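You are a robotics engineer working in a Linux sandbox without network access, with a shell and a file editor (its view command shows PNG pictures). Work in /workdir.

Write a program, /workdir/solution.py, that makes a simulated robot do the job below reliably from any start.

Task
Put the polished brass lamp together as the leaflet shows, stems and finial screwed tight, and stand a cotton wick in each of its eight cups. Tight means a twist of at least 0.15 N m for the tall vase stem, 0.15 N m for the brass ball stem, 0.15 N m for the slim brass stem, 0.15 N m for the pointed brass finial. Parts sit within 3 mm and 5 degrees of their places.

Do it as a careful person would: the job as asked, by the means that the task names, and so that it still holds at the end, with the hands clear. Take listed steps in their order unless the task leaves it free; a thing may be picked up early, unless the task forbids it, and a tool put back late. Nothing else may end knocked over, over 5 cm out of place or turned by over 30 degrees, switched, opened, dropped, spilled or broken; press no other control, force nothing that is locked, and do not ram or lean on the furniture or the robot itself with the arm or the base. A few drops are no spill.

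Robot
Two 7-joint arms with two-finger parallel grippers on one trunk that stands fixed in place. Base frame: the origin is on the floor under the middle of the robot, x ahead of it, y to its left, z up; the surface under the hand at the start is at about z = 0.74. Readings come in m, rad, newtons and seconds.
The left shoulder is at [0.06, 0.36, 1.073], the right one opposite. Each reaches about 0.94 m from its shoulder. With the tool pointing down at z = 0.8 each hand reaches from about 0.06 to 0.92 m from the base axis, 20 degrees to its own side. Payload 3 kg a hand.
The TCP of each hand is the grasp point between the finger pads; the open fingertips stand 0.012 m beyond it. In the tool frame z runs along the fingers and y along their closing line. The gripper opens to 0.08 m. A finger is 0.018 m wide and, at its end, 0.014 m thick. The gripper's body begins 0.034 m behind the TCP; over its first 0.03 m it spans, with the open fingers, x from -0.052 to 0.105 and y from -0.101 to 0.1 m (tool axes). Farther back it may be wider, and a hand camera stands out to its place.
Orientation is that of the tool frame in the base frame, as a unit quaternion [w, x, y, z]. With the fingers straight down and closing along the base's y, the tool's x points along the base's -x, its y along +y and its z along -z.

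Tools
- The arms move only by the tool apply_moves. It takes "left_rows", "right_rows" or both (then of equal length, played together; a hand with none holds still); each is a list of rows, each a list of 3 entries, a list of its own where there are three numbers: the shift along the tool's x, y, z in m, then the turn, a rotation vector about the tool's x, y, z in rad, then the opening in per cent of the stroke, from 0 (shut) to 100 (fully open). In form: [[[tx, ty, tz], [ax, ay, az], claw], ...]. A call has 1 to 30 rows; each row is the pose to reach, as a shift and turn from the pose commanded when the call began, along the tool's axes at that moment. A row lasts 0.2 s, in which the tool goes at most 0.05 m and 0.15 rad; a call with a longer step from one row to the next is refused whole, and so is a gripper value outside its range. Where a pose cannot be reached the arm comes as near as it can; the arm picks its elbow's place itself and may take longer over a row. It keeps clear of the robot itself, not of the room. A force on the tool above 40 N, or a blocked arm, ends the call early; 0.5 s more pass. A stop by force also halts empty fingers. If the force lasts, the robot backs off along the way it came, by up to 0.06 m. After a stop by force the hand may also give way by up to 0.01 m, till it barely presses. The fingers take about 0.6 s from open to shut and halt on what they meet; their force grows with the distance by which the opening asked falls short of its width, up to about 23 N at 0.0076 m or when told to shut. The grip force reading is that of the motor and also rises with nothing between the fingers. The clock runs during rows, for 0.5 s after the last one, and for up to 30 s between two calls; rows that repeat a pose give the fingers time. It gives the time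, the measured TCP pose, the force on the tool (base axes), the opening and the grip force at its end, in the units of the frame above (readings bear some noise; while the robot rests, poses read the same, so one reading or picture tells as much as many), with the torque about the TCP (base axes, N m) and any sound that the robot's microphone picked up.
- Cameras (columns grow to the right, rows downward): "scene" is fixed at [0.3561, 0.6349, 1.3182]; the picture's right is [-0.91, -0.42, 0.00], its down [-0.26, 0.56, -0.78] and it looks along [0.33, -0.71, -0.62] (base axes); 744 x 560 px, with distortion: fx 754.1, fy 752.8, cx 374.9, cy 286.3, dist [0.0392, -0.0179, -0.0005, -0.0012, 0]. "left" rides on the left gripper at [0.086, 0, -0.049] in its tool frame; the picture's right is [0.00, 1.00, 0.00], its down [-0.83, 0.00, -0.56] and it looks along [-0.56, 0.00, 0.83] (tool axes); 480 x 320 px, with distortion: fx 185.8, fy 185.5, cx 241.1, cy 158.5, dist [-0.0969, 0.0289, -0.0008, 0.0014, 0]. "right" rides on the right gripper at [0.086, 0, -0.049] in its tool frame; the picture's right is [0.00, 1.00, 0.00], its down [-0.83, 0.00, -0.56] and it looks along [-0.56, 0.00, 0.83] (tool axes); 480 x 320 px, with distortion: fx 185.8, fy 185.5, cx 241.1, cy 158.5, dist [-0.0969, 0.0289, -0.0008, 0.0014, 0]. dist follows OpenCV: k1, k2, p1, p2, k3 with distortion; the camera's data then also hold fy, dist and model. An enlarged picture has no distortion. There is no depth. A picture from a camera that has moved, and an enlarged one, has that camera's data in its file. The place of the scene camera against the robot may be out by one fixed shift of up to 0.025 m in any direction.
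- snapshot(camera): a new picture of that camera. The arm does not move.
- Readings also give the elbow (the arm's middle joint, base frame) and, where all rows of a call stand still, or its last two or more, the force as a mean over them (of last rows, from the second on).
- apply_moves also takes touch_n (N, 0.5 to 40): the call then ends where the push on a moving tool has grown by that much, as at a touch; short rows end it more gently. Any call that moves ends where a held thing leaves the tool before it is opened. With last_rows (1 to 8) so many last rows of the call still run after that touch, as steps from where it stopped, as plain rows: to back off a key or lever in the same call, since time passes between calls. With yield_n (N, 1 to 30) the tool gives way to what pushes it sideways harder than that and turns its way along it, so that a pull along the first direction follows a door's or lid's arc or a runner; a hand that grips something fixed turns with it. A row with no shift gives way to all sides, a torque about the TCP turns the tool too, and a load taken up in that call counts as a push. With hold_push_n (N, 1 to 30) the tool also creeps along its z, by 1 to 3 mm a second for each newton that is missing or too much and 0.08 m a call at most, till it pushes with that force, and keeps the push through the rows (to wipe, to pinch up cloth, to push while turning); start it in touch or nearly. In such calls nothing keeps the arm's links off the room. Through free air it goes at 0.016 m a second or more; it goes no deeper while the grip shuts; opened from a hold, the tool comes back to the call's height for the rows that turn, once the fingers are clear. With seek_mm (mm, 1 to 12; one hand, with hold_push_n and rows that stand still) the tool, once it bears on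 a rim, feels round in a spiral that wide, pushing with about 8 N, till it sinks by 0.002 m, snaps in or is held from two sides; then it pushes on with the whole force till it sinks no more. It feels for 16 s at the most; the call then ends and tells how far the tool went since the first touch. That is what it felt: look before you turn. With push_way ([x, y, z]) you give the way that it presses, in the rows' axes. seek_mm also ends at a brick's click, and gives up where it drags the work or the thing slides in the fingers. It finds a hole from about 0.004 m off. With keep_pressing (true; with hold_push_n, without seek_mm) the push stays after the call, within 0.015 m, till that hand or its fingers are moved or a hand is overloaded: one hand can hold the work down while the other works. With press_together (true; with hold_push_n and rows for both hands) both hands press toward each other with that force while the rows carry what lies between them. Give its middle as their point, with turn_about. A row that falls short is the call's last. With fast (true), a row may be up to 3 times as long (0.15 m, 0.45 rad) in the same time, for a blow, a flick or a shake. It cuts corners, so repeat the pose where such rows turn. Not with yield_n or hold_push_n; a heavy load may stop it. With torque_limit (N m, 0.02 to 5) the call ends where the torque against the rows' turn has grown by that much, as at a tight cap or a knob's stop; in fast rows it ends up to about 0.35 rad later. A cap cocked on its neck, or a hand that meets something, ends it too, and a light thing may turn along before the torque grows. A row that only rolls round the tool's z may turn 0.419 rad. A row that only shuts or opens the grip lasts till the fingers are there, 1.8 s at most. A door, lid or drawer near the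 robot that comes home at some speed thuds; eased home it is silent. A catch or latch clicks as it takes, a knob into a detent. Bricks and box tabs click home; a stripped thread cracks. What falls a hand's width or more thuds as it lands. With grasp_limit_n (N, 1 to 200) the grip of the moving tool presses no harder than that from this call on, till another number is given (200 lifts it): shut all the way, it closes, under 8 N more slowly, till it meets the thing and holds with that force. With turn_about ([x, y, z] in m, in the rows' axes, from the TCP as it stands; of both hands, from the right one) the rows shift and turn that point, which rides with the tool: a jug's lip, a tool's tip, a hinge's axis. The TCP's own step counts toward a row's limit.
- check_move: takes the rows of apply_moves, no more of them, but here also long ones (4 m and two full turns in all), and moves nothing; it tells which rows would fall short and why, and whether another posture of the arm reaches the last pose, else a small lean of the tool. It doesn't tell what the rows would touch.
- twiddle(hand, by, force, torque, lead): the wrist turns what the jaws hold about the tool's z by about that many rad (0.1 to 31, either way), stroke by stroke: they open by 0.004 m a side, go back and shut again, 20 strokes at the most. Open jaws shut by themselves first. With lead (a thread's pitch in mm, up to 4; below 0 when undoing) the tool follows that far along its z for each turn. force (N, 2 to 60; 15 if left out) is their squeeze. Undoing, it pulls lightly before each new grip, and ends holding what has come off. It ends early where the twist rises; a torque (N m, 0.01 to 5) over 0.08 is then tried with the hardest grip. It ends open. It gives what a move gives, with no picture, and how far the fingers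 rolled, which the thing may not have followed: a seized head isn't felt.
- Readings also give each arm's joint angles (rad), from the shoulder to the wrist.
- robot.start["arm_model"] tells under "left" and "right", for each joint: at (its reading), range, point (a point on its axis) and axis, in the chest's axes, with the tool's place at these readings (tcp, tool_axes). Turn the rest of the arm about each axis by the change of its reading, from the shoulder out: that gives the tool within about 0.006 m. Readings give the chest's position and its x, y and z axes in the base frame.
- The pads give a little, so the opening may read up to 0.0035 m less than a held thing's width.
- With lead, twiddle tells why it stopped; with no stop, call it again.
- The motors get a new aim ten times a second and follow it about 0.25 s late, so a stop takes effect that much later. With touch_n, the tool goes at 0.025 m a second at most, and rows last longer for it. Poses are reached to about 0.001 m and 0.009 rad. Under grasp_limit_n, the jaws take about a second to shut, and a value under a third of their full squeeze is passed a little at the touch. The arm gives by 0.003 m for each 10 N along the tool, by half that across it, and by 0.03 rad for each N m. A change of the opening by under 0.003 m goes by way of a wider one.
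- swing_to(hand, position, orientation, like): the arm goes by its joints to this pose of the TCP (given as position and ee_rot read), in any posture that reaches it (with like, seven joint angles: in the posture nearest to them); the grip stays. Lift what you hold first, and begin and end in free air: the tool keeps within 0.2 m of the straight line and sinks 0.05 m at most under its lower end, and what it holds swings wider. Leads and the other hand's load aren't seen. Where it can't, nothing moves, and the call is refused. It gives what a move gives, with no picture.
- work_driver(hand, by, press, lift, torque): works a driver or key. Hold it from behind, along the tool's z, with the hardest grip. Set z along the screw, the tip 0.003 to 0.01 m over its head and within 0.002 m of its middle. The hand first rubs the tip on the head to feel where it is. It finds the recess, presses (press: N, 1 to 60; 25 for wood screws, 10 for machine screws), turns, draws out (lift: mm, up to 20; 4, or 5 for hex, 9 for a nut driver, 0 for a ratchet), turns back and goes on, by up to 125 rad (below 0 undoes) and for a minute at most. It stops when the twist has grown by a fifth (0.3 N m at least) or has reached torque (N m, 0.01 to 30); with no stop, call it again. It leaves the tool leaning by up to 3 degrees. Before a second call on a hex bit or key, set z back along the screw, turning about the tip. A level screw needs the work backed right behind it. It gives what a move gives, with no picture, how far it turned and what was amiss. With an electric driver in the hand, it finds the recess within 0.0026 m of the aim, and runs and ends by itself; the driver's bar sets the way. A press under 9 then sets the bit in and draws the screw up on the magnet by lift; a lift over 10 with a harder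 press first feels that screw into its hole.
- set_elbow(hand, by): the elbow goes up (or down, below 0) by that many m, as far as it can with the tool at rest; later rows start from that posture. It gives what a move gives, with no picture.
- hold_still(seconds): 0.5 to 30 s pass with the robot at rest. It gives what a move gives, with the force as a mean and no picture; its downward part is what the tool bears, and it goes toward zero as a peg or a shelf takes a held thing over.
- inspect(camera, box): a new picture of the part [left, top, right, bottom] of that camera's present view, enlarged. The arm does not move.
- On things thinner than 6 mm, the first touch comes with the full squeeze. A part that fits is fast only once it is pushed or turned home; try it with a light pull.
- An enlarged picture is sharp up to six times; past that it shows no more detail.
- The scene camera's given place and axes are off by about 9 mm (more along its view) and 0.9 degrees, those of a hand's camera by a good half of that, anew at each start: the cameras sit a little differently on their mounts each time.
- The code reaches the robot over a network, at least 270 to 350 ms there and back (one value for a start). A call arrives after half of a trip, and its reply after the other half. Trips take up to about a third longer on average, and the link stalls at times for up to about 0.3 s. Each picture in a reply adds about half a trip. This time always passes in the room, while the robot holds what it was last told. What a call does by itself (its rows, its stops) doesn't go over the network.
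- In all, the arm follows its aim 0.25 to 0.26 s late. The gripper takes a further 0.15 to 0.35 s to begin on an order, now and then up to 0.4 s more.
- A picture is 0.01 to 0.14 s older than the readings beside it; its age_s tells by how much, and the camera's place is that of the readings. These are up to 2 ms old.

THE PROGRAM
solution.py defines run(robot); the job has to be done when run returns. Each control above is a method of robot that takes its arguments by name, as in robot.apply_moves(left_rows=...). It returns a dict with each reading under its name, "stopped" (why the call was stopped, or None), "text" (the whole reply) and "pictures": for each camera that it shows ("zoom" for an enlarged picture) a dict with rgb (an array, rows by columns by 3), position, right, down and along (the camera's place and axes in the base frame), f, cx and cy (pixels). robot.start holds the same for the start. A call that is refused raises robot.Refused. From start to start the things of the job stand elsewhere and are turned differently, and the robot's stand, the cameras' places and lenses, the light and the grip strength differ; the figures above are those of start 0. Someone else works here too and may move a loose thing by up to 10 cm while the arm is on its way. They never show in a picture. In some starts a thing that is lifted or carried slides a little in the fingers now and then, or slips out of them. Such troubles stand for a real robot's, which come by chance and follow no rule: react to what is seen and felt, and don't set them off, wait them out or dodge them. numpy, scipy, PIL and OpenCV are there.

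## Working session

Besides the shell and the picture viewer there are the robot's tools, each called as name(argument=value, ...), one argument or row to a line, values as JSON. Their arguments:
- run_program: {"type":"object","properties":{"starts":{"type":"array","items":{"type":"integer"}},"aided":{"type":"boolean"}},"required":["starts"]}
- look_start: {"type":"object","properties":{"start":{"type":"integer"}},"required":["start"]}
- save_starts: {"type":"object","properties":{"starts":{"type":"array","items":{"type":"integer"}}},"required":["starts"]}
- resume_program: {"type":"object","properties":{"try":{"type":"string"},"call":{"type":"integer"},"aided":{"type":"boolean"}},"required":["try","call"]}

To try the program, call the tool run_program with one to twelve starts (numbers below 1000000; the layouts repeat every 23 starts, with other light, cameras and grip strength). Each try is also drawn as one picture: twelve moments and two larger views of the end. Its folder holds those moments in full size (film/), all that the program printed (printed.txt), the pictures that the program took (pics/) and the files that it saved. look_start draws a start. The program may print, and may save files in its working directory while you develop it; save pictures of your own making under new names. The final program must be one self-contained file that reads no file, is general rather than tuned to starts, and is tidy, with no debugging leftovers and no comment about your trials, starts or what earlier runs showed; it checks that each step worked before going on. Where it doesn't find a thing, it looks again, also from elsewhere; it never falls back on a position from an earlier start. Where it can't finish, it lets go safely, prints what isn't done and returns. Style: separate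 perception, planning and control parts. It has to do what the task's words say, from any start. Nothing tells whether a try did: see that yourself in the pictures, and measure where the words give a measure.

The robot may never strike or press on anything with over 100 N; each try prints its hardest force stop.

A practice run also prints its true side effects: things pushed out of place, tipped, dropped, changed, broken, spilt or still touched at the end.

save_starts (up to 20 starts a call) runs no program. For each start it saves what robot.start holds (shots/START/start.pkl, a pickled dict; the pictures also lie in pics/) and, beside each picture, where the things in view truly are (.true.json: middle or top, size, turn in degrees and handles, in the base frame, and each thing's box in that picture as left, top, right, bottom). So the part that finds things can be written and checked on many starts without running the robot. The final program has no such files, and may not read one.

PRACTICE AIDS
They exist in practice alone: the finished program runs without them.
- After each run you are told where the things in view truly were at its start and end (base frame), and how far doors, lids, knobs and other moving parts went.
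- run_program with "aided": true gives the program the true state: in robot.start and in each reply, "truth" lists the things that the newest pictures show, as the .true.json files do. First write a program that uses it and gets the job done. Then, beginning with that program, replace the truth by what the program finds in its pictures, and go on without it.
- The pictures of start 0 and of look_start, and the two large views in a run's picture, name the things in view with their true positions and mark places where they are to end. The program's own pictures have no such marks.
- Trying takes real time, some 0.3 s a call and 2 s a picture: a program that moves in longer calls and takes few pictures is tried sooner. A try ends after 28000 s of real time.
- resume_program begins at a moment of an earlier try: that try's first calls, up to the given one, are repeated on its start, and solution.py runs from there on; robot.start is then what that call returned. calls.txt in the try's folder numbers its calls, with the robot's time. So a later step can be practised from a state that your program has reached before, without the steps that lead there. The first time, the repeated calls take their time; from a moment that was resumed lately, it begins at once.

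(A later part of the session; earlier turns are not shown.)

```bash
cd /workdir; cat src/a_head.py src/b_parts.py src/m_hand.py
```

```text
"""Put the brass oil lamp together and stand a cotton wick in each of its cups.

The file has five parts: the lamp's parts, perception, planning, control and
the job itself. Lengths are in metres, except in outlines, which are in mm.
"""

import itertools
from dataclasses import dataclass, field, replace
from functools import cache, cached_property

import cv2
import numpy as np
from scipy import ndimage
from scipy.optimize import linear_sum_assignment
from scipy.spatial import Delaunay, cKDTree
from scipy.spatial.transform import Rotation

MM = 0.001
UP = np.array([0.0, 0.0, 1.0])
TABLE_Z = 0.74
SIDES = ("left", "right")


class Trouble(Exception):
    """A step could not be done."""


def unit(vector):
    return vector / np.maximum(np.linalg.norm(vector, axis=-1, keepdims=True), 1e-12)


def turn(rotation_vector):
    return Rotation.from_rotvec(rotation_vector).as_matrix()


def wrap(angle, period=2 * np.pi):
    return (angle + period / 2) % period - period / 2


@dataclass(frozen=True)
class Pose:
    """A place and the matrix whose columns are the axes there."""

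    at: np.ndarray
    axes: np.ndarray = field(default_factory=lambda: np.eye(3))

    def __matmul__(self, other):
        return Pose(self.outward(other.at), self.axes @ other.axes)

    def outward(self, points):
        return points @ self.axes.T + self.at

    def inward(self, points):
        return (points - self.at) @ self.axes

    def inverse(self):
        return Pose(-self.at @ self.axes, self.axes.T)

    def shifted(self, shift):
        return Pose(self.at + shift, self.axes)

    @property
    def tilt(self):
        return np.arccos(np.clip(self.axes[2, 2], -1, 1))

    @property
    def yaw(self):
        return np.arctan2(self.axes[1, 0] - self.axes[0, 1], self.axes[0, 0] + self.axes[1, 1])


def on_table(point):
    return np.array([point[0], point[1], TABLE_Z])


def apart(one, other):
    """The level distance between points."""
    return np.linalg.norm(one[..., :2] - other[..., :2], axis=-1)


def upright(x, y, z, yaw=0.0):
    return Pose(np.array([x, y, z], float), turn(UP * yaw))


# --------------------------------------------------------------------------
# The lamp's parts
# --------------------------------------------------------------------------

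class Solid:
    """A body of revolution. Its outline (radius, height) runs from the bottom out, up and back in."""

    CELL = 0.25 * MM

    def __init__(self, outline, at=(0.0, 0.0, 0.0), blind=None):
        self.outline = np.array(outline, float) * MM
        self.at = np.array(at, float)
        self.blind = blind
        steps = np.diff(self.outline, axis=0)
        self.lengths = np.linalg.norm(steps, axis=1)
        self.normals = np.c_[steps[:, 1], -steps[:, 0]] / self.lengths[:, None]
        before, after = self.normals[:-1], self.normals[1:]
        self.bends = np.arctan2(before[:, 0] * after[:, 1] - before[:, 1] * after[:, 0], (before * after).sum(1))
        self.radius, self.height = self.outline.max(0)
        filled = np.zeros((int(self.height / self.CELL) + 6, int(self.radius / self.CELL) + 6), np.uint8)
        corners = np.round((self.outline / self.CELL + (0, 2)) * 16).astype(np.int32)
        cv2.fillPoly(filled, [corners], 1, shift=4)
        self.core = cv2.erode(filled, np.ones((3, 3), np.uint8)) > 0

    def holds(self, points):
        """Tell which points lie inside the body."""
        local = points - self.at
        column = (np.hypot(local[..., 0], local[..., 1]) / self.CELL + 0.5).astype(int)
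        row = (local[..., 2] / self.CELL + 2.5).astype(int)
        return self.core[np.clip(row, 0, len(self.core) - 1), np.minimum(column, self.core.shape[1] - 1)]

    def hides(self, points, eye):
        """Tell which points the body hides from the eye."""
        reach = np.hypot(self.radius, self.height / 2)
        ways = unit(eye - points)
        offsets = self.at + UP * self.height / 2 - points
        middle = (offsets * ways).sum(1)
        half = np.sqrt(np.maximum(reach ** 2 - (offsets ** 2).sum(1) + middle ** 2, 0))
        first, last = np.maximum(middle - half, MM), middle + half
        near = last > first
        hidden = np.zeros(len(points), bool)
        if near.any():
            along = np.linspace(first[near], last[near], int(np.clip(reach / MM * 1.5, 24, 80)), axis=1)
            hidden[near] = self.holds(points[near, None] + along[..., None] * ways[near, None]).any(1)
        return hidden

    def edges(self, eye, spacing):
        """Points on the creases and the limb as the eye sees them: places, tangents, outward ways, is-limb."""
        local = eye - self.at
        distance, bearing = max(np.hypot(local[0], local[1]), 1e-6), np.arctan2(local[1], local[0])
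        radial, axial = self.normals.T
        level = axial * (local[2] - self.outline[:-1, 1]) - radial * self.outline[:-1, 0]
        rows = []
        for i, (radius, height) in enumerate(self.outline[1:-1]):
            if radius < 0.5 * MM:
                continue
            count = max(12, int(2 * np.pi * radius / spacing))
            angles = (np.arange(count) + 0.5) * 2 * np.pi / count
            front = radial[i:i + 2, None] * distance * np.cos(angles) + level[i:i + 2, None] > 0
            limb = (front[0] != front[1]) & (self.bends[i] > 0)
            keep = limb | (front.all(0) & (abs(self.bends[i]) > 0.6))
            outward = unit(self.normals[i] + self.normals[i + 1])
            rows += [(a, radius, height, 0, 0, 1, *outward, edge) for a, edge in zip(angles[keep], limb[keep])]
        for i in np.flatnonzero(abs(level) < radial * distance):
            angle = np.arccos(-level[i] / (radial[i] * distance))
            count = int(self.lengths[i] / spacing + 0.7)
            step = self.outline[i + 1] - self.outline[i]
            for share, side in itertools.product((np.arange(count) + 0.5) / max(count, 1), (-1, 1)):
                rows.append((side * angle, *(self.outline[i] + share * step), *unit(step), 0, *self.normals[i], 1))
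        rows = np.array(rows, float).reshape(-1, 9)
        if self.blind is not None:
            rows = rows[abs(wrap(rows[:, 0] + bearing - self.blind[0])) > self.blind[1]]
        cos, sin = np.cos(rows[:, 0] + bearing), np.sin(rows[:, 0] + bearing)
        places = np.c_[rows[:, 1] * cos, rows[:, 1] * sin, rows[:, 2]] + self.at
        tangents = np.c_[rows[:, 3] * cos - rows[:, 5] * sin, rows[:, 3] * sin + rows[:, 5] * cos, rows[:, 4]]
        return places, tangents, np.c_[rows[:, 6] * cos, rows[:, 6] * sin, rows[:, 7]], rows[:, 8] > 0

    def rings(self, count):
        """The outline's corners swept round the axis, as circles of so many points."""
        angles = np.arange(count) * 2 * np.pi / count
        radii, heights = self.outline[:, :1], self.outline[:, 1:]
        return np.stack([radii * np.cos(angles), radii * np.sin(angles), heights + 0 * angles], -1) + self.at


@dataclass(frozen=True, eq=False)
class Part:
    """A kind of part. The seat is the height at which the next part rests on it."""

    name: str
    solids: tuple
    seat: float = 0.0
    grip_height: float = 0.0
    grip_width: float = 0.0
    lead: float = 0.0
    cups: tuple = ()

    @property
    def height(self):
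        return max(solid.at[2] + solid.height for solid in self.solids)

    @property
    def radius(self):
        spout = SPOUT if self.cups else 0.0
        return max(np.hypot(*solid.at[:2]) + solid.radius for solid in self.solids) + spout


def stud(diameter, base, top):
    radius = 0.485 * diameter
    return [(radius, base), (radius, top - 0.13 * diameter), (0.39 * diameter, top), (0, top)]


def dish(name, bowl, count, ring, bore):
    """An oil dish: a hub in a bowl, with cups round its rim. The cups' spouts are left out."""
    hub = [(15.9, 8), (12.9, 11.4), (12.7, 28), (bore / 2, 28), (bore / 2, 0)]
    angles = np.arange(count) * 2 * np.pi / count
    places = [np.array([ring * np.cos(angle), ring * np.sin(angle), CUP_BASE]) * MM for angle in angles]
    solids = [Solid([(bore / 2, 0)] + bowl + hub)]
    solids += [Solid(CUP, place, (angle, 1.15)) for place, angle in zip(places, angles)]
    floors = tuple(place + UP * CUP[-1][1] * MM for place in places)
    return Part(name, tuple(solids), 28 * MM, 33.5 * MM, 25.4 * MM, cups=floors)


SPOUT = 7.5 * MM
CUP_BASE = 12.4
CUP = [(0, 0), (9.1, 0), (12.9, 2.3), (15.1, 9.1), (12.6, 9.1), (11.3, 2.8), (0, 2.8)]

FOOT = Part("lamp foot", (Solid(
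    [(0, 0), (67.8, 0), (68, 4.4), (62.4, 5.7), (62.4, 10.9), (56.1, 15.1), (47, 22), (38, 28.5), (31, 34.5),
     (28.5, 39), (29.5, 40.5), (31, 42), (30.2, 45)] + stud(12, 45, 76)),), 45 * MM, 61 * MM, 12 * MM)
COLLAR = Part("bell collar", (Solid(
    [(6.3, 0), (27.9, 0), (27.9, 7.2), (24, 13.8), (17.1, 20), (6.3, 20), (6.3, 0)]),), 20 * MM, 14 * MM, 56 * MM)
VASE = Part("tall vase stem", (Solid(
    [(0, 0), (15.7, 0), (15.7, 4), (14.4, 7.1), (14.8, 10), (17.7, 19.1), (18.4, 23.9), (17.6, 29), (16.6, 35),
     (13.9, 46), (12, 54), (12.5, 56.5), (16, 58.5), (16.1, 65)] + stud(10, 65, 90)),),
    65 * MM, 62 * MM, 32 * MM, 1.75)
RING = Part("flat ring", (Solid(
    [(5.3, 0), (25, 0), (26.9, 1.8), (27.6, 5.2), (28, 9), (27.3, 11.2), (21, 13), (14, 14), (5.3, 14), (5.3, 0)]),),
    14 * MM, 14 * MM, 56 * MM)
BALL = Part("ball stem", (Solid(
    [(0, 0), (14.8, 0), (15, 3), (16.6, 5.9), (20.5, 11.9), (21.3, 15.9), (21.6, 20), (21.5, 24), (20.1, 28),
     (16.4, 34), (14.6, 36.8), (16.1, 40)] + stud(8, 40, 79)),), 40 * MM, 47 * MM, 32 * MM, 1.5)
DISH5 = dish("five-cup dish", [(18, 0), (34, 5), (45, 12), (50, 17.7), (51.4, 20.5), (47.8, 20.5), (43, 14.5),
                               (35, 10.5), (25, 8.5)], 5, 62, 8.1)
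SLIM = Part("slim stem", (Solid(
    [(0, 0), (12.7, 0), (12.7, 6), (11.4, 9), (11.2, 25.1), (12.8, 28.2), (13.6, 31), (13.1, 33.9), (11.2, 37),
     (11.4, 54), (12.5, 56.5), (14.8, 58.5), (15.2, 62)] + stud(6, 62, 101)),), 62 * MM, 68 * MM, 30 * MM, 1.25)
DISH3 = dish("three-cup dish", [(15, 0), (23, 5), (29, 12), (33, 17.9), (34.4, 20.5), (30.6, 20.5), (28, 14.5),
                                (24, 10.5), (20, 8.5)], 3, 45, 6.0)
FINIAL = Part("finial", (Solid(
    [(0, 0), (12.8, 0), (12.3, 11), (13.9, 16.1), (15.3, 22), (14.8, 28), (13.3, 34.2), (7.8, 42.1), (4.5, 52),
     (1.5, 63.9), (0, 63.9)]),), 64 * MM, 32 * MM, 30 * MM, 1.0)
WICK = Part("cotton wick", (Solid(
    [(0, 0), (7.2, 0), (9.4, 4), (9.6, 8), (9.4, 12.7), (7, 16), (4.6, 18), (3.4, 20), (2.8, 28.1), (1.1, 35.2),
     (0, 35.2)]),), 0.0, 19.5 * MM, 18.5 * MM)
BRASS_PARTS = (FOOT, COLLAR, VASE, RING, BALL, DISH5, SLIM, DISH3, FINIAL)


# --------------------------------------------------------------------------
# Control
# --------------------------------------------------------------------------

class Stopped(Trouble):
    """A move ended early, for a reason that was not asked for."""


class Hand:
    """One arm with its gripper and camera.

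    Rows count from the commanded pose, which no reading gives, so the hand keeps an estimate of it: its aim.
    """

    def __init__(self, robot, side, readings):
        self.robot, self.side, self.readings = robot, side, readings
        self.arm = ARMS[side]
        self.camera = Camera()
        self.aim = self.pose
        self.doubt = MM
        self.opening = min(self.width, FULL_OPENING)
        self.load = self.held = None
        self.lens = robot.snapshot(camera=side)["pictures"][side]
        self.lens_place = self.pose.inverse() @ View(self.lens, self.camera).stated

    def reading(self, name):
        return self.readings[f"{self.side}_{name}"]

    @property
    def pose(self):
        w, x, y, z = self.reading("ee_rot")
        return Pose(np.array(self.reading("position"), float), Rotation.from_quat([x, y, z, w]).as_matrix())

    @property
    def width(self):
        return self.reading("grip_width")

    def note(self, reply):
        self.readings.update({name: value for name, value in reply.items() if name != "pictures"})
        return reply

    def settle_aim(self, travel, scatter):
        """Draw the aim toward the measured pose, the more so the farther the hand has gone unchecked."""
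        self.doubt = np.hypot(self.doubt, 0.1 * MM + 0.004 * travel)
        error = self.pose.at - self.aim.at
        twist = Rotation.from_matrix(self.pose.axes @ self.aim.axes.T).as_rotvec()
        if np.linalg.norm(error) > 5 * MM or np.linalg.norm(twist) > 0.03:
            return self.take_aim()
        gain = self.doubt ** 2 / (self.doubt ** 2 + scatter ** 2)
        self.aim = Pose(self.aim.at + gain * error, turn(0.2 * twist) @ self.aim.axes)
        self.doubt *= np.sqrt(1 - gain)

    def take_aim(self):
        self.aim, self.doubt = self.pose, MM

    def play(self, poses, **options):
        """Run one call through these poses, a row to each."""
        rows = []
        for pose in poses:
            step = self.aim.inverse() @ pose
            rows.append([step.at.tolist(), Rotation.from_matrix(step.axes).as_rotvec().tolist(),
                         float(np.clip(100 * self.opening / FULL_OPENING, 0, 100))])
        start = self.aim
        reply = self.note(self.robot.apply_moves(**{f"{self.side}_rows": rows}, **options))
        way = poses[-1].at - start.at
        travel = np.linalg.norm(way)
        if "hold_push_n" in options or (reply["stopped"] and "touch_n" not in options):
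            self.take_aim()
        elif reply["stopped"]:
            self.aim = start.shifted(unit(way) * ((self.pose.at - start.at) @ unit(way)))
        else:
            self.aim = poses[-1]
            self.settle_aim(travel, 0.6 * MM if travel < 0.1 else 1.5 * MM)
        return reply["stopped"]

    def move(self, *goals, pace=0.04):
        """Go through these poses in free air, easing in and out of each leg, and come to rest."""
        legs = []
        for start, goal in zip((self.aim, *goals), goals):
            legs += self.arm.legs(start, goal, pace)
        legs[-1] += [goals[-1]] * 2
        while legs:
            poses = legs.pop(0)
            while legs and len(poses) + len(legs[0]) <= MAX_ROWS:
                poses = poses + legs.pop(0)
            stopped = self.play(poses)
            if stopped:
                raise Stopped(stopped)
        if np.linalg.norm(self.pose.at - goals[-1].at) > 0.012:
            raise Stopped("the hand fell short")

    def travel(self, goal, space, pace=0.04):
        """Go to this pose by a free way, and put the elbow up if it has strayed."""
        load = load_balls(self.load.part, self.held) if self.load else None
        self.move(*space.route(self.arm, self.aim, goal, max(self.opening, self.width), load), pace=pace)
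        elbow = self.arm.joints(*stacked([self.pose]))[1][0]
        if np.linalg.norm(elbow - self.reading("elbow")) > 0.08:
            self.note(self.robot.set_elbow(hand=self.side, by=float(elbow[2] - self.reading("elbow")[2])))

    def feel(self, goal, force, step=4 * MM):
        """Go slowly to this pose. Tells whether the hand met something on the way."""
        count = int(np.clip(np.ceil(np.linalg.norm(goal.at - self.aim.at) / step), 1, MAX_ROWS))
        stopped = self.play(self.arm.between(self.aim, goal, np.arange(1, count + 1) / count), touch_n=force)
        if stopped and "as much as was asked" not in stopped:
            raise Stopped(stopped)
        return bool(stopped)

    def grip(self, opening, **options):
        self.opening = opening
        self.play([self.aim], **options)
        self.doubt = MM

    def twiddle(self, **options):
        reply = self.note(self.robot.twiddle(hand=self.side, **options))
        self.opening = self.width
        self.take_aim()
        return reply

    def fingers(self):
        return Fingers(self.pose, self.width + 2 * MM, self.camera.margin)

    def tool_in(self, view):
        """Where the tool was when this picture was taken."""
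        return view.stated @ self.lens_place.inverse()

    def look(self):
        """Take the whole picture."""
        return View(self.robot.snapshot(camera=self.side)["pictures"][self.side], self.camera, [self.fingers()])

    def preview(self, pose=None):
        """The view that the camera would have with the hand at this pose."""
        pose = pose or self.pose
        view = View(self.lens, self.camera, [replace(self.fingers(), tool=pose)])
        view.stated = pose @ self.lens_place
        return view

    def zoom(self, points, margin):
        """Take an enlarged picture of these points, with a margin in metres round them."""
        view = self.preview()
        points = np.reshape(points, (-1, 3))
        pixels = view.project(points)
        pad = margin * view.scale(points.mean(0))
        low, high = pixels.min(0) - pad, pixels.max(0) + pad
        half = view.size / 2 * np.clip(((high - low) / view.size).max(), 1 / 6.5, 1)
        middle = np.clip((low + high) / 2, half, view.size - half)
        box = [int(round(edge)) for edge in (*(middle - half), *(middle + half))]
        return View(self.robot.inspect(camera=self.side, box=box)["pictures"]["zoom"], self.camera, [self.fingers()])

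    def zoom_on(self, things, margin):
        corners = [thing.pose.outward(solid.rings(8).reshape(-1, 3)) for thing in things for solid in thing.part.solids]
        return self.zoom(np.concatenate(corners), margin)
```

```bash
cd /workdir; cat src/c_view.py src/d_find.py src/e_calib.py
```

```text
# --------------------------------------------------------------------------
# Perception
# --------------------------------------------------------------------------

class Camera:
    """What is learnt of a hand camera: how it sits on its mount, and what looks grey to it."""

    def __init__(self):
        self.mount = Pose(np.zeros(3))
        self.grey = np.ones(3, np.float32)
        self.margin = 8 * MM

    def learn_grey(self, views):
        """Most of what is dim in pictures of the table is grey."""
        colours = np.concatenate([view.rgb[:view.size[1] // 2:4, ::4].reshape(-1, 3) for view in views]).astype(float)
        colours = colours[(colours.sum(1) > 90) & (colours.sum(1) < 400)]
        if len(colours):
            self.grey = np.median(colours / colours.mean(1, keepdims=True), axis=0).astype(np.float32)


class View:
    """One picture with its camera's geometry. Blockers tell which points the robot itself hides."""

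    def __init__(self, picture, camera, blockers=()):
        self.camera = camera
        self.blockers = blockers
        self.rgb = picture["rgb"]
        self.size = np.array(self.rgb.shape[1::-1])
        axes = np.array([picture["right"], picture["down"], picture["along"]], float).T
        self.stated = Pose(np.array(picture["position"], float), Rotation.from_matrix(axes).as_matrix())
        self.focal = np.array([picture["f"], picture.get("fy", picture["f"])], float)
        self.centre = np.array([picture["cx"], picture["cy"]], float)
        self.dist = np.array(picture.get("dist", np.zeros(5)), float)

    @property
    def pose(self):
        return self.stated @ self.camera.mount

    def pixels(self, local):
        """Project points given in the camera's own frame."""
        depth = np.maximum(local[..., 2], 1e-4)
        x, y = np.clip(local[..., 0] / depth, -3, 3), np.clip(local[..., 1] / depth, -3, 3)
        if self.dist.any():
            k1, k2, p1, p2, k3 = self.dist
            square = x * x + y * y
            gain = 1 + square * (k1 + square * (k2 + square * k3))
            x, y = (x * gain + 2 * p1 * x * y + p2 * (square + 2 * x * x),
                    y * gain + p1 * (square + 2 * y * y) + 2 * p2 * x * y)
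        return np.stack([x, y], -1) * self.focal + self.centre

    def project(self, points):
        return self.pixels(self.pose.inward(points))

    def rays(self, pixels):
        """The ways in which these pixels look, in the base frame."""
        matrix = np.array([[self.focal[0], 0, self.centre[0]], [0, self.focal[1], self.centre[1]], [0, 0, 1]])
        flat = cv2.undistortPointsIter(np.array(pixels, float).reshape(-1, 1, 2), matrix, self.dist, None, None,
                                       (cv2.TERM_CRITERIA_COUNT, 20, 0))[:, 0]
        return unit(np.c_[flat, np.ones(len(flat))] @ self.pose.axes.T).reshape(*np.shape(pixels)[:-1], 3)

    def onto_level(self, pixel, height):
        """The point at this height that the pixel shows."""
        ray = self.rays(pixel)
        return self.pose.at + ray * (height - self.pose.at[2]) / ray[2]

    def scale(self, point):
        """Pixels to the metre at this point."""
        return self.focal[0] / max(self.pose.inward(point)[2], 0.02)

    def shows(self, points, border=2):
        pixels = self.project(points)
        shown = ((pixels >= border) & (pixels < self.size - 1 - border)).all(-1)
        for blocker in self.blockers:
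            shown &= ~blocker.hides(points, self.pose.at)
        return shown

    def colours(self, blur=0.0):
        balanced = self.rgb.astype(np.float32) / self.camera.grey
        return cv2.GaussianBlur(balanced, (0, 0), blur) if blur else balanced

    @cached_property
    def brass(self):
        """How much each pixel looks like brass, from 0 to 1."""
        red, green, blue = np.moveaxis(self.colours(0.7), -1, 0)
        yellow = (green - blue) / (red + green + blue + 25)
        redness = (red - green) / (np.abs(red - blue) + 10)
        brass = np.clip((yellow - 0.07) / 0.07, 0, 1) * np.clip((0.56 - redness + (yellow - 0.12) * 2) / 0.1, 0, 1)
        glare = (self.rgb[..., 0] >= 250) & (self.rgb[..., 1] >= 235)
        labels, count = ndimage.label(glare)
        if count:
            grown = ndimage.grey_dilation(labels, size=(5, 5)) * ~glare
            warm = ndimage.sum_labels((red - blue) / (red + 20) - 0.22, grown, np.arange(1, count + 1))
            brass[np.r_[False, warm > 0][labels]] = 1
        return brass

    @cached_property
    def features(self):
        """Brightness and yellowness, scaled so that an edge counts alike in both."""
        red, green, blue = np.moveaxis(self.colours(0.8), -1, 0)
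        total = red + green + blue
        return np.dstack([0.5 * np.log(total + 90), 2.5 * (green - blue) / (total + 45)])

    @cached_property
    def slopes(self):
        return slopes_of(self.features).reshape(*self.size[::-1], 4)


def slopes_of(features):
    """How each feature changes along the rows and down the columns."""
    return np.stack([cv2.Sobel(features, cv2.CV_32F, *order, scale=1 / 8) for order in ((1, 0), (0, 1))], -1)


def squareness(slopes, normals, noise):
    """How clearly there is an edge across these normals, from 0 to 1."""
    across = ((slopes * normals[..., None, :]).sum(-1) ** 2).sum(-1)
    return (across / ((slopes ** 2).sum((-2, -1)) + noise ** 2)) ** 2


def sample(image, pixels):
    """Read an image between its pixels."""
    flat = pixels.reshape(-1, 2).astype(np.float32)
    padded = np.resize(flat, (-(-max(len(flat), 1) // 256), 256, 2))
    values = cv2.remap(image, padded, None, cv2.INTER_LINEAR, borderMode=cv2.BORDER_REPLICATE)
    return values.reshape(-1, *image.shape[2:])[:len(flat)].reshape(*pixels.shape[:-1], *image.shape[2:])


@dataclass
class Model:
    """Solids that move as one, and where they are."""

    solids: tuple
    pose: Pose

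    def hides(self, points, eye):
        points, eye = self.pose.inward(points), self.pose.inward(eye)
        return np.any([solid.hides(points, eye) for solid in self.solids], axis=0)

    def edges(self, view, others=(), gap=6):
        """The edges in view, every gap pixels: points in the model's frame, outward normals, is-limb."""
        eye = view.pose.at
        spacing = max(gap / view.scale(self.pose.at), 0.8 * MM)
        found = [solid.edges(self.pose.inward(eye), spacing) for solid in self.solids]
        points, tangents, outward, limb = (np.concatenate(column) for column in zip(*found))
        places = self.pose.outward(points)
        keep = view.shows(places, 4)
        for model in (self, *others):
            keep[keep] = ~model.hides(places[keep], eye)
        pixels = view.project(places[keep])
        along = unit(view.project(self.pose.outward(points[keep] + 1e-4 * tangents[keep])) - pixels)
        normals = np.c_[along[:, 1], -along[:, 0]]
        away = view.project(self.pose.outward(points[keep] + 1e-4 * outward[keep])) - pixels
        return points[keep], normals * np.where((normals * away).sum(1) < 0, -1, 1)[:, None], limb[keep]

    def silhouette(self, view):
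        mask = np.zeros(view.size[::-1], np.uint8)
        for solid in self.solids:
            rings = np.round(view.project(self.pose.outward(solid.rings(24))) * 8).astype(np.int32)
            for i in range(len(rings) - 1):
                cv2.fillConvexPoly(mask, cv2.convexHull(rings[i:i + 2].reshape(-1, 2)), 1, shift=3)
        return mask


def find_edges(features, pixels, normals, reach):
    """Look along each normal for the clearest edge near by. Gives its offset in pixels and its clearness."""
    count = int(reach) + 2
    offsets = np.arange(-count, count + 1.0)
    across = np.array([-2.0, 0.0, 2.0])[:, None, None, None] * np.c_[normals[:, 1], -normals[:, 0]][:, None]
    strips = sample(features, pixels[:, None] + offsets[:, None] * normals[:, None] + across).mean(0)
    slopes = np.linalg.norm(strips[:, 2:] - strips[:, :-2], axis=-1) / 2
    before, here, after = slopes[:, :-2], slopes[:, 1:-1], slopes[:, 2:]
    merit = np.sqrt(here) * ((here >= before) & (here > after)) / (1 + (offsets[2:-2] / (0.8 * reach)) ** 2)
    rows, best = np.arange(len(pixels)), merit.argmax(1)
    before, here, after = before[rows, best], here[rows, best], after[rows, best]
    fraction = np.clip(0.5 * (after - before) / np.maximum(2 * here - before - after, 1e-6), -0.5, 0.5)
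    return offsets[2:-2][best] + fraction, np.clip((here - 0.006) / 0.018, 0, 1) * (merit[rows, best] > 0)


class Trace:
    """A model's edges matched to those of one picture."""

    def __init__(self, view, model, reach, others=()):
        self.view = view
        self.points, self.normals, self.limb = model.edges(view, others)
        self.scale = view.scale(model.pose.at)
        pixels = view.project(model.pose.outward(self.points))
        self.reach = np.clip(reach * self.scale, 2.5, 30)
        offsets, self.clear = find_edges(view.features, pixels, self.normals, self.reach)
        self.found = pixels + offsets[:, None] * self.normals

    def misses(self, pose):
        """How far each edge in the picture lies outside the model's, in metres at the model."""
        return ((self.found - self.view.project(pose.outward(self.points))) * self.normals).sum(1) / self.scale

    def support(self, pose):
        """The share of the model's limb that the picture bears out."""
        close = abs(self.misses(pose)) < max(0.6 * MM, 1.0 / self.scale)
        return (self.clear * close)[self.limb].sum() / max(self.limb.sum(), 20)

    def detail(self, pose):
        """How exactly the picture shows all the model's edges. This tells parts of like outline apart."""
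        return (self.clear * np.exp(-(self.misses(pose) / (0.3 * MM)) ** 2)).sum() / max(len(self.clear), 20)


def solve(misses, weights, widths, priors, rounds=4):
    """Robust least squares. The unknowns start at zero, and each is held there by its prior deviation."""
    values = np.zeros(len(priors))
    start = misses(values)
    slopes = np.stack([(misses(1e-5 * step) - start) / 1e-5 for step in np.eye(len(priors))], 1)
    for _ in range(rounds):
        errors = start + slopes @ values
        trust = weights / (widths ** 2 + errors ** 2) ** 2 * widths ** 2 / 4
        system = slopes.T @ (slopes * trust[:, None]) + np.diag(np.asarray(priors) ** -2.0)
        values = np.linalg.solve(system, -slopes.T @ (trust * start))
    return values


def nudged(pose, step, pivot=0.0):
    """The pose after a shift and a turn (base axes) about the point at this height of its own axis."""
    centre = pose.outward(UP * pivot)
    rotation = turn(step[3:6])
    return Pose(centre + step[:3] + rotation @ (pose.at - centre), rotation @ pose.axes)


def fit(model, views, freedom, reach=3 * MM, others=(), pivot=0.0):
    """Fit a model to pictures. Freedom lists shifts and turns (6 numbers each) by which it may be out.

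    Gives the pose and the share of the model's limb that the pictures bear out.
    """
    freedom = np.array(freedom, float)
    pose, traces = model.pose, []
    for width in np.geomspace(max(reach, 0.8 * MM), 0.8 * MM, 5):
        traces = [Trace(view, Model(model.solids, pose), width, others) for view in views]
        traces = [trace for trace in traces if len(trace.points) > 8]
        if not traces:
            return model.pose, 0.0
        weights = np.concatenate([trace.clear * np.where(trace.limb, 1, 0.5) for trace in traces])
        widths = np.concatenate([np.full(len(trace.points), 0.4 * trace.reach / trace.scale) for trace in traces])

        def misses(values, pose=pose, traces=traces):
            moved = nudged(pose, values @ freedom, pivot)
            return np.concatenate([trace.misses(moved) for trace in traces])

        pose = nudged(pose, solve(misses, weights, widths, np.ones(len(freedom))) @ freedom, pivot)
    return pose, float(np.mean([trace.support(pose) for trace in traces]))


SLIDING = np.diag([5 * MM, 5 * MM, 0, 0, 0, 0.2])[[0, 1, 5]]
STANDING = np.diag([5 * MM, 5 * MM, 3 * MM, 0, 0, 0.2])[[0, 1, 2, 5]]
LEANING = np.diag([3 * MM, 3 * MM, 1.5 * MM, 0.1, 0.1, 0.1])


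@dataclass
class Fingers:
    """The fingers and the palm of a gripper, as far as they hide things from its camera."""

    tool: Pose
    opening: float
    margin: float = 2.5 * MM

    def hides(self, points, eye):
        half = self.opening / 2
        boxes = [((-0.035, -0.1, -0.07), (0.024, 0.1, -0.036))]
        for side in (-1, 1):
            boxes.append(((-0.009, side * half, -0.012), (0.009, side * (half + 0.014), 0.012)))
            boxes.append(((-0.011, side * (half + 0.002), -0.04), (0.011, side * (half + 0.026), -0.01)))
        origin = self.tool.inward(eye)
        ways = self.tool.inward(points) - origin
        inverse = 1 / np.where(abs(ways) < 1e-9, 1e-9, ways)
        hidden = np.zeros(points.shape[:-1], bool)
        for corners in boxes:
            low = (np.min(corners, 0) - self.margin - origin) * inverse
            high = (np.max(corners, 0) + self.margin - origin) * inverse
            enter, leave = np.minimum(low, high).max(-1), np.maximum(low, high).min(-1)
            hidden |= (enter < leave) & (enter < 1) & (leave > 0)
        return hidden


@dataclass(eq=False)
class Thing:
    """A loose part, and where it was last seen."""

    part: Part
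    pose: Pose

    @property
    def model(self):
        return Model(self.part.solids, self.pose)

    @property
    def middle(self):
        return self.pose.outward(UP * self.part.height / 2)


AREA = np.array([[0.24, -0.70], [1.12, 0.70]])


def area_grid(cell, height):
    """Points over the whole work area, one to a cell."""
    x, y = np.meshgrid(*(np.arange(low, high, cell) for low, high in AREA.T), indexing="ij")
    return np.dstack([x, y, np.full_like(x, height)])


def vote(views, images, points):
    """Average what the pictures hold at these points. Steep and near views count most."""
    total, weight = np.zeros(points.shape[:-1]), np.full(points.shape[:-1], 1e-6)
    for view, image in zip(views, images):
        rays = view.pose.at - points
        share = view.shows(points) * unit(rays)[..., 2] ** 2
        total += share * sample(image, view.project(points))
        weight += share
    return total / np.maximum(weight, 0.6)


def match_silhouette(model, view, reach):
    """Slide a model's silhouette over the picture's brass. Gives how well it fits (up to 1) and the level shift there."""
    shape = model.silhouette(view)
    left, top, width, height = cv2.boundingRect(shape)
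    if width < 3 or height < 3:
        return 0.0, np.zeros(3)
    scale = view.scale(model.pose.at)
    band, slack = int(max(3, 0.007 * scale)), int(max(1, reach * scale))
    border = band + slack
    shape = np.pad(shape[top:top + height, left:left + width], band)
    near = cv2.dilate(shape, cv2.getStructuringElement(cv2.MORPH_ELLIPSE, (2 * band + 1,) * 2)) - shape
    window = np.pad(view.brass, border, mode="edge")[top:top + height + 2 * border, left:left + width + 2 * border]
    common, stray = (cv2.matchTemplate(window, t.astype(np.float32), cv2.TM_CCORR) for t in (shape, near))
    overlap = common / (shape.sum() + stray)
    row, column = np.unravel_index(overlap.argmax(), overlap.shape)
    middle = model.pose.outward(np.mean([s.at + UP * s.height * 0.3 for s in model.solids], axis=0))
    found = view.onto_level(view.project(middle) + (column - slack, row - slack), middle[2])
    return float(overlap.max()), found - middle


def best_match(part, pose, view, reach):
    """Match a part that stands near this pose, trying a dish in all its turns. Gives the fit and the pose."""
    yaws = np.linspace(0, 2 * np.pi / len(part.cups), 9)[:-1] if part.cups else [0.0]
    results = []
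    for yaw in yaws:
        turned = Pose(pose.at, pose.axes @ turn(UP * yaw))
        overlap, shift = match_silhouette(Model(part.solids, turned), view, reach)
        results.append((overlap, turned.shifted(shift)))
    return max(results, key=lambda result: result[0])


def clearest(views, point, count, border=18):
    """The views that show this point largest."""
    around = point + np.array([[0, 0, 0], [0, 0, 0.05], [0.02, 0, 0], [-0.02, 0, 0], [0, 0.02, 0], [0, -0.02, 0]])
    showing = [view for view in views if view.shows(around, border).all()]
    return sorted(showing, key=lambda view: np.linalg.norm(view.pose.at - point))[:count]


def brass_spots(views):
    """Places on the table where the pictures agree that something of brass stands, and the areas there."""
    cell = 4 * MM
    grid = area_grid(cell, TABLE_Z + 8 * MM)
    agreed = vote(views, [view.brass for view in views], grid)
    labels, count = ndimage.label(ndimage.binary_opening(agreed > 0.72, np.ones((3, 3))))
    spots = [on_table(grid[labels == label].mean(0)) for label in range(1, count + 1)]
    return list(zip(spots, np.bincount(labels.ravel())[1:] * cell ** 2))


def guess_brass(views, parts):
    """For each brass spot, list the things that it may be, each with how well it fits, the best first."""
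    guesses = []
    for spot, area in brass_spots(views):
        chosen, options = clearest(views, spot, 5), []
        for part in parts:
            if chosen and 0.2 < area / (np.pi * part.solids[0].radius ** 2) < 4:
                matches = [best_match(part, Pose(spot), view, 0.025) for view in chosen]
                place = np.median([pose.at for _, pose in matches], axis=0)
                pose = Pose(place, max(matches, key=lambda match: match[0])[1].axes)
                options.append((np.mean([overlap for overlap, _ in matches]), Thing(part, pose)))
        options = sorted((option for option in options if option[0] > 0.35), key=lambda option: -option[0])
        if options:
            guesses.append(options)
    return guesses


def share_out(guesses, least):
    """Give each part to one spot at most, so that all fit best together. Gives the fits and the things."""
    parts = list(dict.fromkeys(thing.part for options in guesses for _, thing in options))
    scores, things = np.zeros((len(guesses), len(parts))), {}
    for i, options in enumerate(guesses):
        for score, thing in options:
            pair = i, parts.index(thing.part)
            scores[pair], things[pair] = score, thing
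    return [(scores[pair], things[pair]) for pair in zip(*linear_sum_assignment(-scores)) if scores[pair] > least]


def slide_edges(model, view, reach, others=()):
    """Slide a model's limb over the picture's edges. Gives the level shift at which they match best."""
    points, normals, limb = model.edges(view, others)
    if limb.sum() < 10:
        return np.zeros(3)
    every = 1 + limb.sum() // 120
    points, normals = model.pose.outward(points[limb][::every]), normals[limb][::every]
    middle = points.mean(0)
    shrink = min(1.0, 1 / (0.8 * MM * view.scale(middle)))
    features = cv2.resize(view.features, None, fx=shrink, fy=shrink, interpolation=cv2.INTER_AREA)
    slack = int(reach * view.scale(middle) * shrink) + 1
    slopes = np.pad(slopes_of(features), [(slack + 1,) * 2] * 2 + [(0, 0)] * 2)
    corners = ((view.project(points) + 0.5) * shrink + 1).astype(int)
    score = sum(squareness(slopes[row:row + 2 * slack + 1, column:column + 2 * slack + 1], normal, 0.02)
                for (column, row), normal in zip(corners, normals.astype(np.float32)))
    row, column = np.unravel_index(cv2.GaussianBlur(score, (0, 0), 1).argmax(), score.shape)
    return view.onto_level(view.project(middle) + np.array([column - slack, row - slack]) / shrink, middle[2]) - middle


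def looks_right(model, part, view, others=()):
    """The share of a part's surface in view that has the colour of its kind, brass or cotton."""
    rows, columns = np.nonzero(cv2.erode(model.silhouette(view), np.ones((5, 5), np.uint8)))
    every = 1 + len(rows) // 300
    pixels = np.c_[columns[::every], rows[::every]].astype(float)
    if len(pixels) < 5:
        return 0.0
    depth = np.linalg.norm(model.pose.outward(UP * part.height / 2) - view.pose.at)
    points = view.pose.at + view.rays(pixels) * depth
    seen = view.shows(points)
    for other in others:
        seen &= ~other.hides(points, view.pose.at)
    brass = sample(view.brass, pixels[seen])
    if part is WICK:
        bright = sample(view.colours(), pixels[seen]).min(-1) > 0.9 * np.quantile(view.colours().min(-1), 0.3)
        return float(((1 - brass) * bright).sum() / max(seen.sum(), 5))
    return float(brass.sum() / max(seen.sum(), 5))


def locate(thing, view, reach, others=()):
    """Find a thing that stands within reach of its pose. Gives its pose and how well the picture bears it out."""
    starts = [thing.pose, thing.pose.shifted(slide_edges(thing.model, view, reach, others))]
    if thing.part is not WICK:
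        starts.append(best_match(thing.part, thing.pose, view, reach)[1])
    results = []
    for start in starts:
        pose, support = fit(Model(thing.part.solids, start), [view], SLIDING, 2.5 * MM, others)
        colour = looks_right(Model(thing.part.solids, pose), thing.part, view, others)
        results.append((pose, support * min(1.0, colour / 0.6)))
    return max(results, key=lambda result: result[1])


def recognise(thing, view):
    """Tell how surely an enlarged picture shows this thing about where it is thought to be, and where it is."""
    pose, support = locate(thing, view, 0.012)
    if thing.part is not WICK:
        support *= 0.5 + 0.8 * Trace(view, Model(thing.part.solids, pose), MM).detail(pose)
    return support, Thing(thing.part, pose)


def covered(place, things):
    return any(apart(place, thing.pose.at) < thing.part.solids[0].radius + 6 * MM for thing in things)


def refit_held(thing, tool, view):
    """Fit a part that may have slid or swung between the fingers. Gives its pose and the support now and before."""
    x, y, z = tool.axes.T
    still = np.zeros(3)
    freedom = [[*x * 1.5 * MM, *still], [*z * 2 * MM, *still], [*y * 0.2 * MM, *still], [*still, *y * 0.08],
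               [*still, *x * 0.015], [*still, *z * 0.05]]
    before = Trace(view, thing.model, MM).support(thing.pose)
    starts = [thing.pose]
    if before < 0.6:
        starts += [nudged(thing.pose, np.r_[z * slide, y * swing], thing.part.grip_height)
                   for slide in (0, 5 * MM) for swing in (-0.3, -0.12, 0, 0.12, 0.3)]
    results = [fit(Model(thing.part.solids, start), [view], freedom, 2.5 * MM, pivot=thing.part.grip_height)
               for start in starts]
    return *max(results, key=lambda result: result[1]), before


def calibrate(sightings):
    """Adjust the cameras' mounts and the things' poses till all pictures agree.

    Sightings are pairs of a view and a brass thing in it that stands on the table.
    """
    traces = []
    for view, thing in sightings:
        pose, support = locate(thing, view, 0.02)
        pose, support = fit(Model(thing.part.solids, pose), [view], STANDING, 2 * MM)
        if support > 0.3:
            if thing.part.cups:
                slip = wrap(pose.yaw - thing.pose.yaw, 2 * np.pi / len(thing.part.cups))
                pose = upright(*pose.at, thing.pose.yaw + slip)
            traces.append((Trace(view, Model(thing.part.solids, pose), MM), thing))
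    if not traces:
        raise Trouble("no brass part could be made out")
    cameras = list(dict.fromkeys(trace.view.camera for trace, _ in traces))
    things = list(dict.fromkeys(thing for _, thing in traces))
    priors = np.r_[np.tile([0.006] * 3 + [0.012] * 3, len(cameras)), np.tile([0.02, 0.02, 0.2], len(things))]

    for width in np.array([10, 4, 1.5, 0.8, 0.5, 0.4, 0.3]) * MM:
        if width < MM:
            traces = [(Trace(trace.view, thing.model, 2.5 * width), thing) for trace, thing in traces]
        mounts, poses = [camera.mount for camera in cameras], [thing.pose for thing in things]

        def misses(values, mounts=mounts, poses=poses, traces=traces):
            for camera, mount, step in zip(cameras, mounts, values[:6 * len(cameras)].reshape(-1, 6)):
                camera.mount = mount @ Pose(step[:3], turn(step[3:]))
            for thing, pose, (x, y, yaw) in zip(things, poses, values[6 * len(cameras):].reshape(-1, 3)):
                thing.pose = nudged(pose, np.array([x, y, 0, 0, 0, yaw * bool(thing.part.cups)]))
            return np.concatenate([trace.misses(thing.pose) for trace, thing in traces])

        weights = np.concatenate([trace.clear * np.where(trace.limb, 1, 0.5) * 40 / max(len(trace.points), 40)
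                                  for trace, _ in traces])
        widths = np.concatenate([np.full(len(trace.points), max(width, 0.8 / trace.scale)) for trace, _ in traces])
        misses(solve(misses, weights, widths, priors))
    for camera in cameras:
        camera.margin = 2.5 * MM
```

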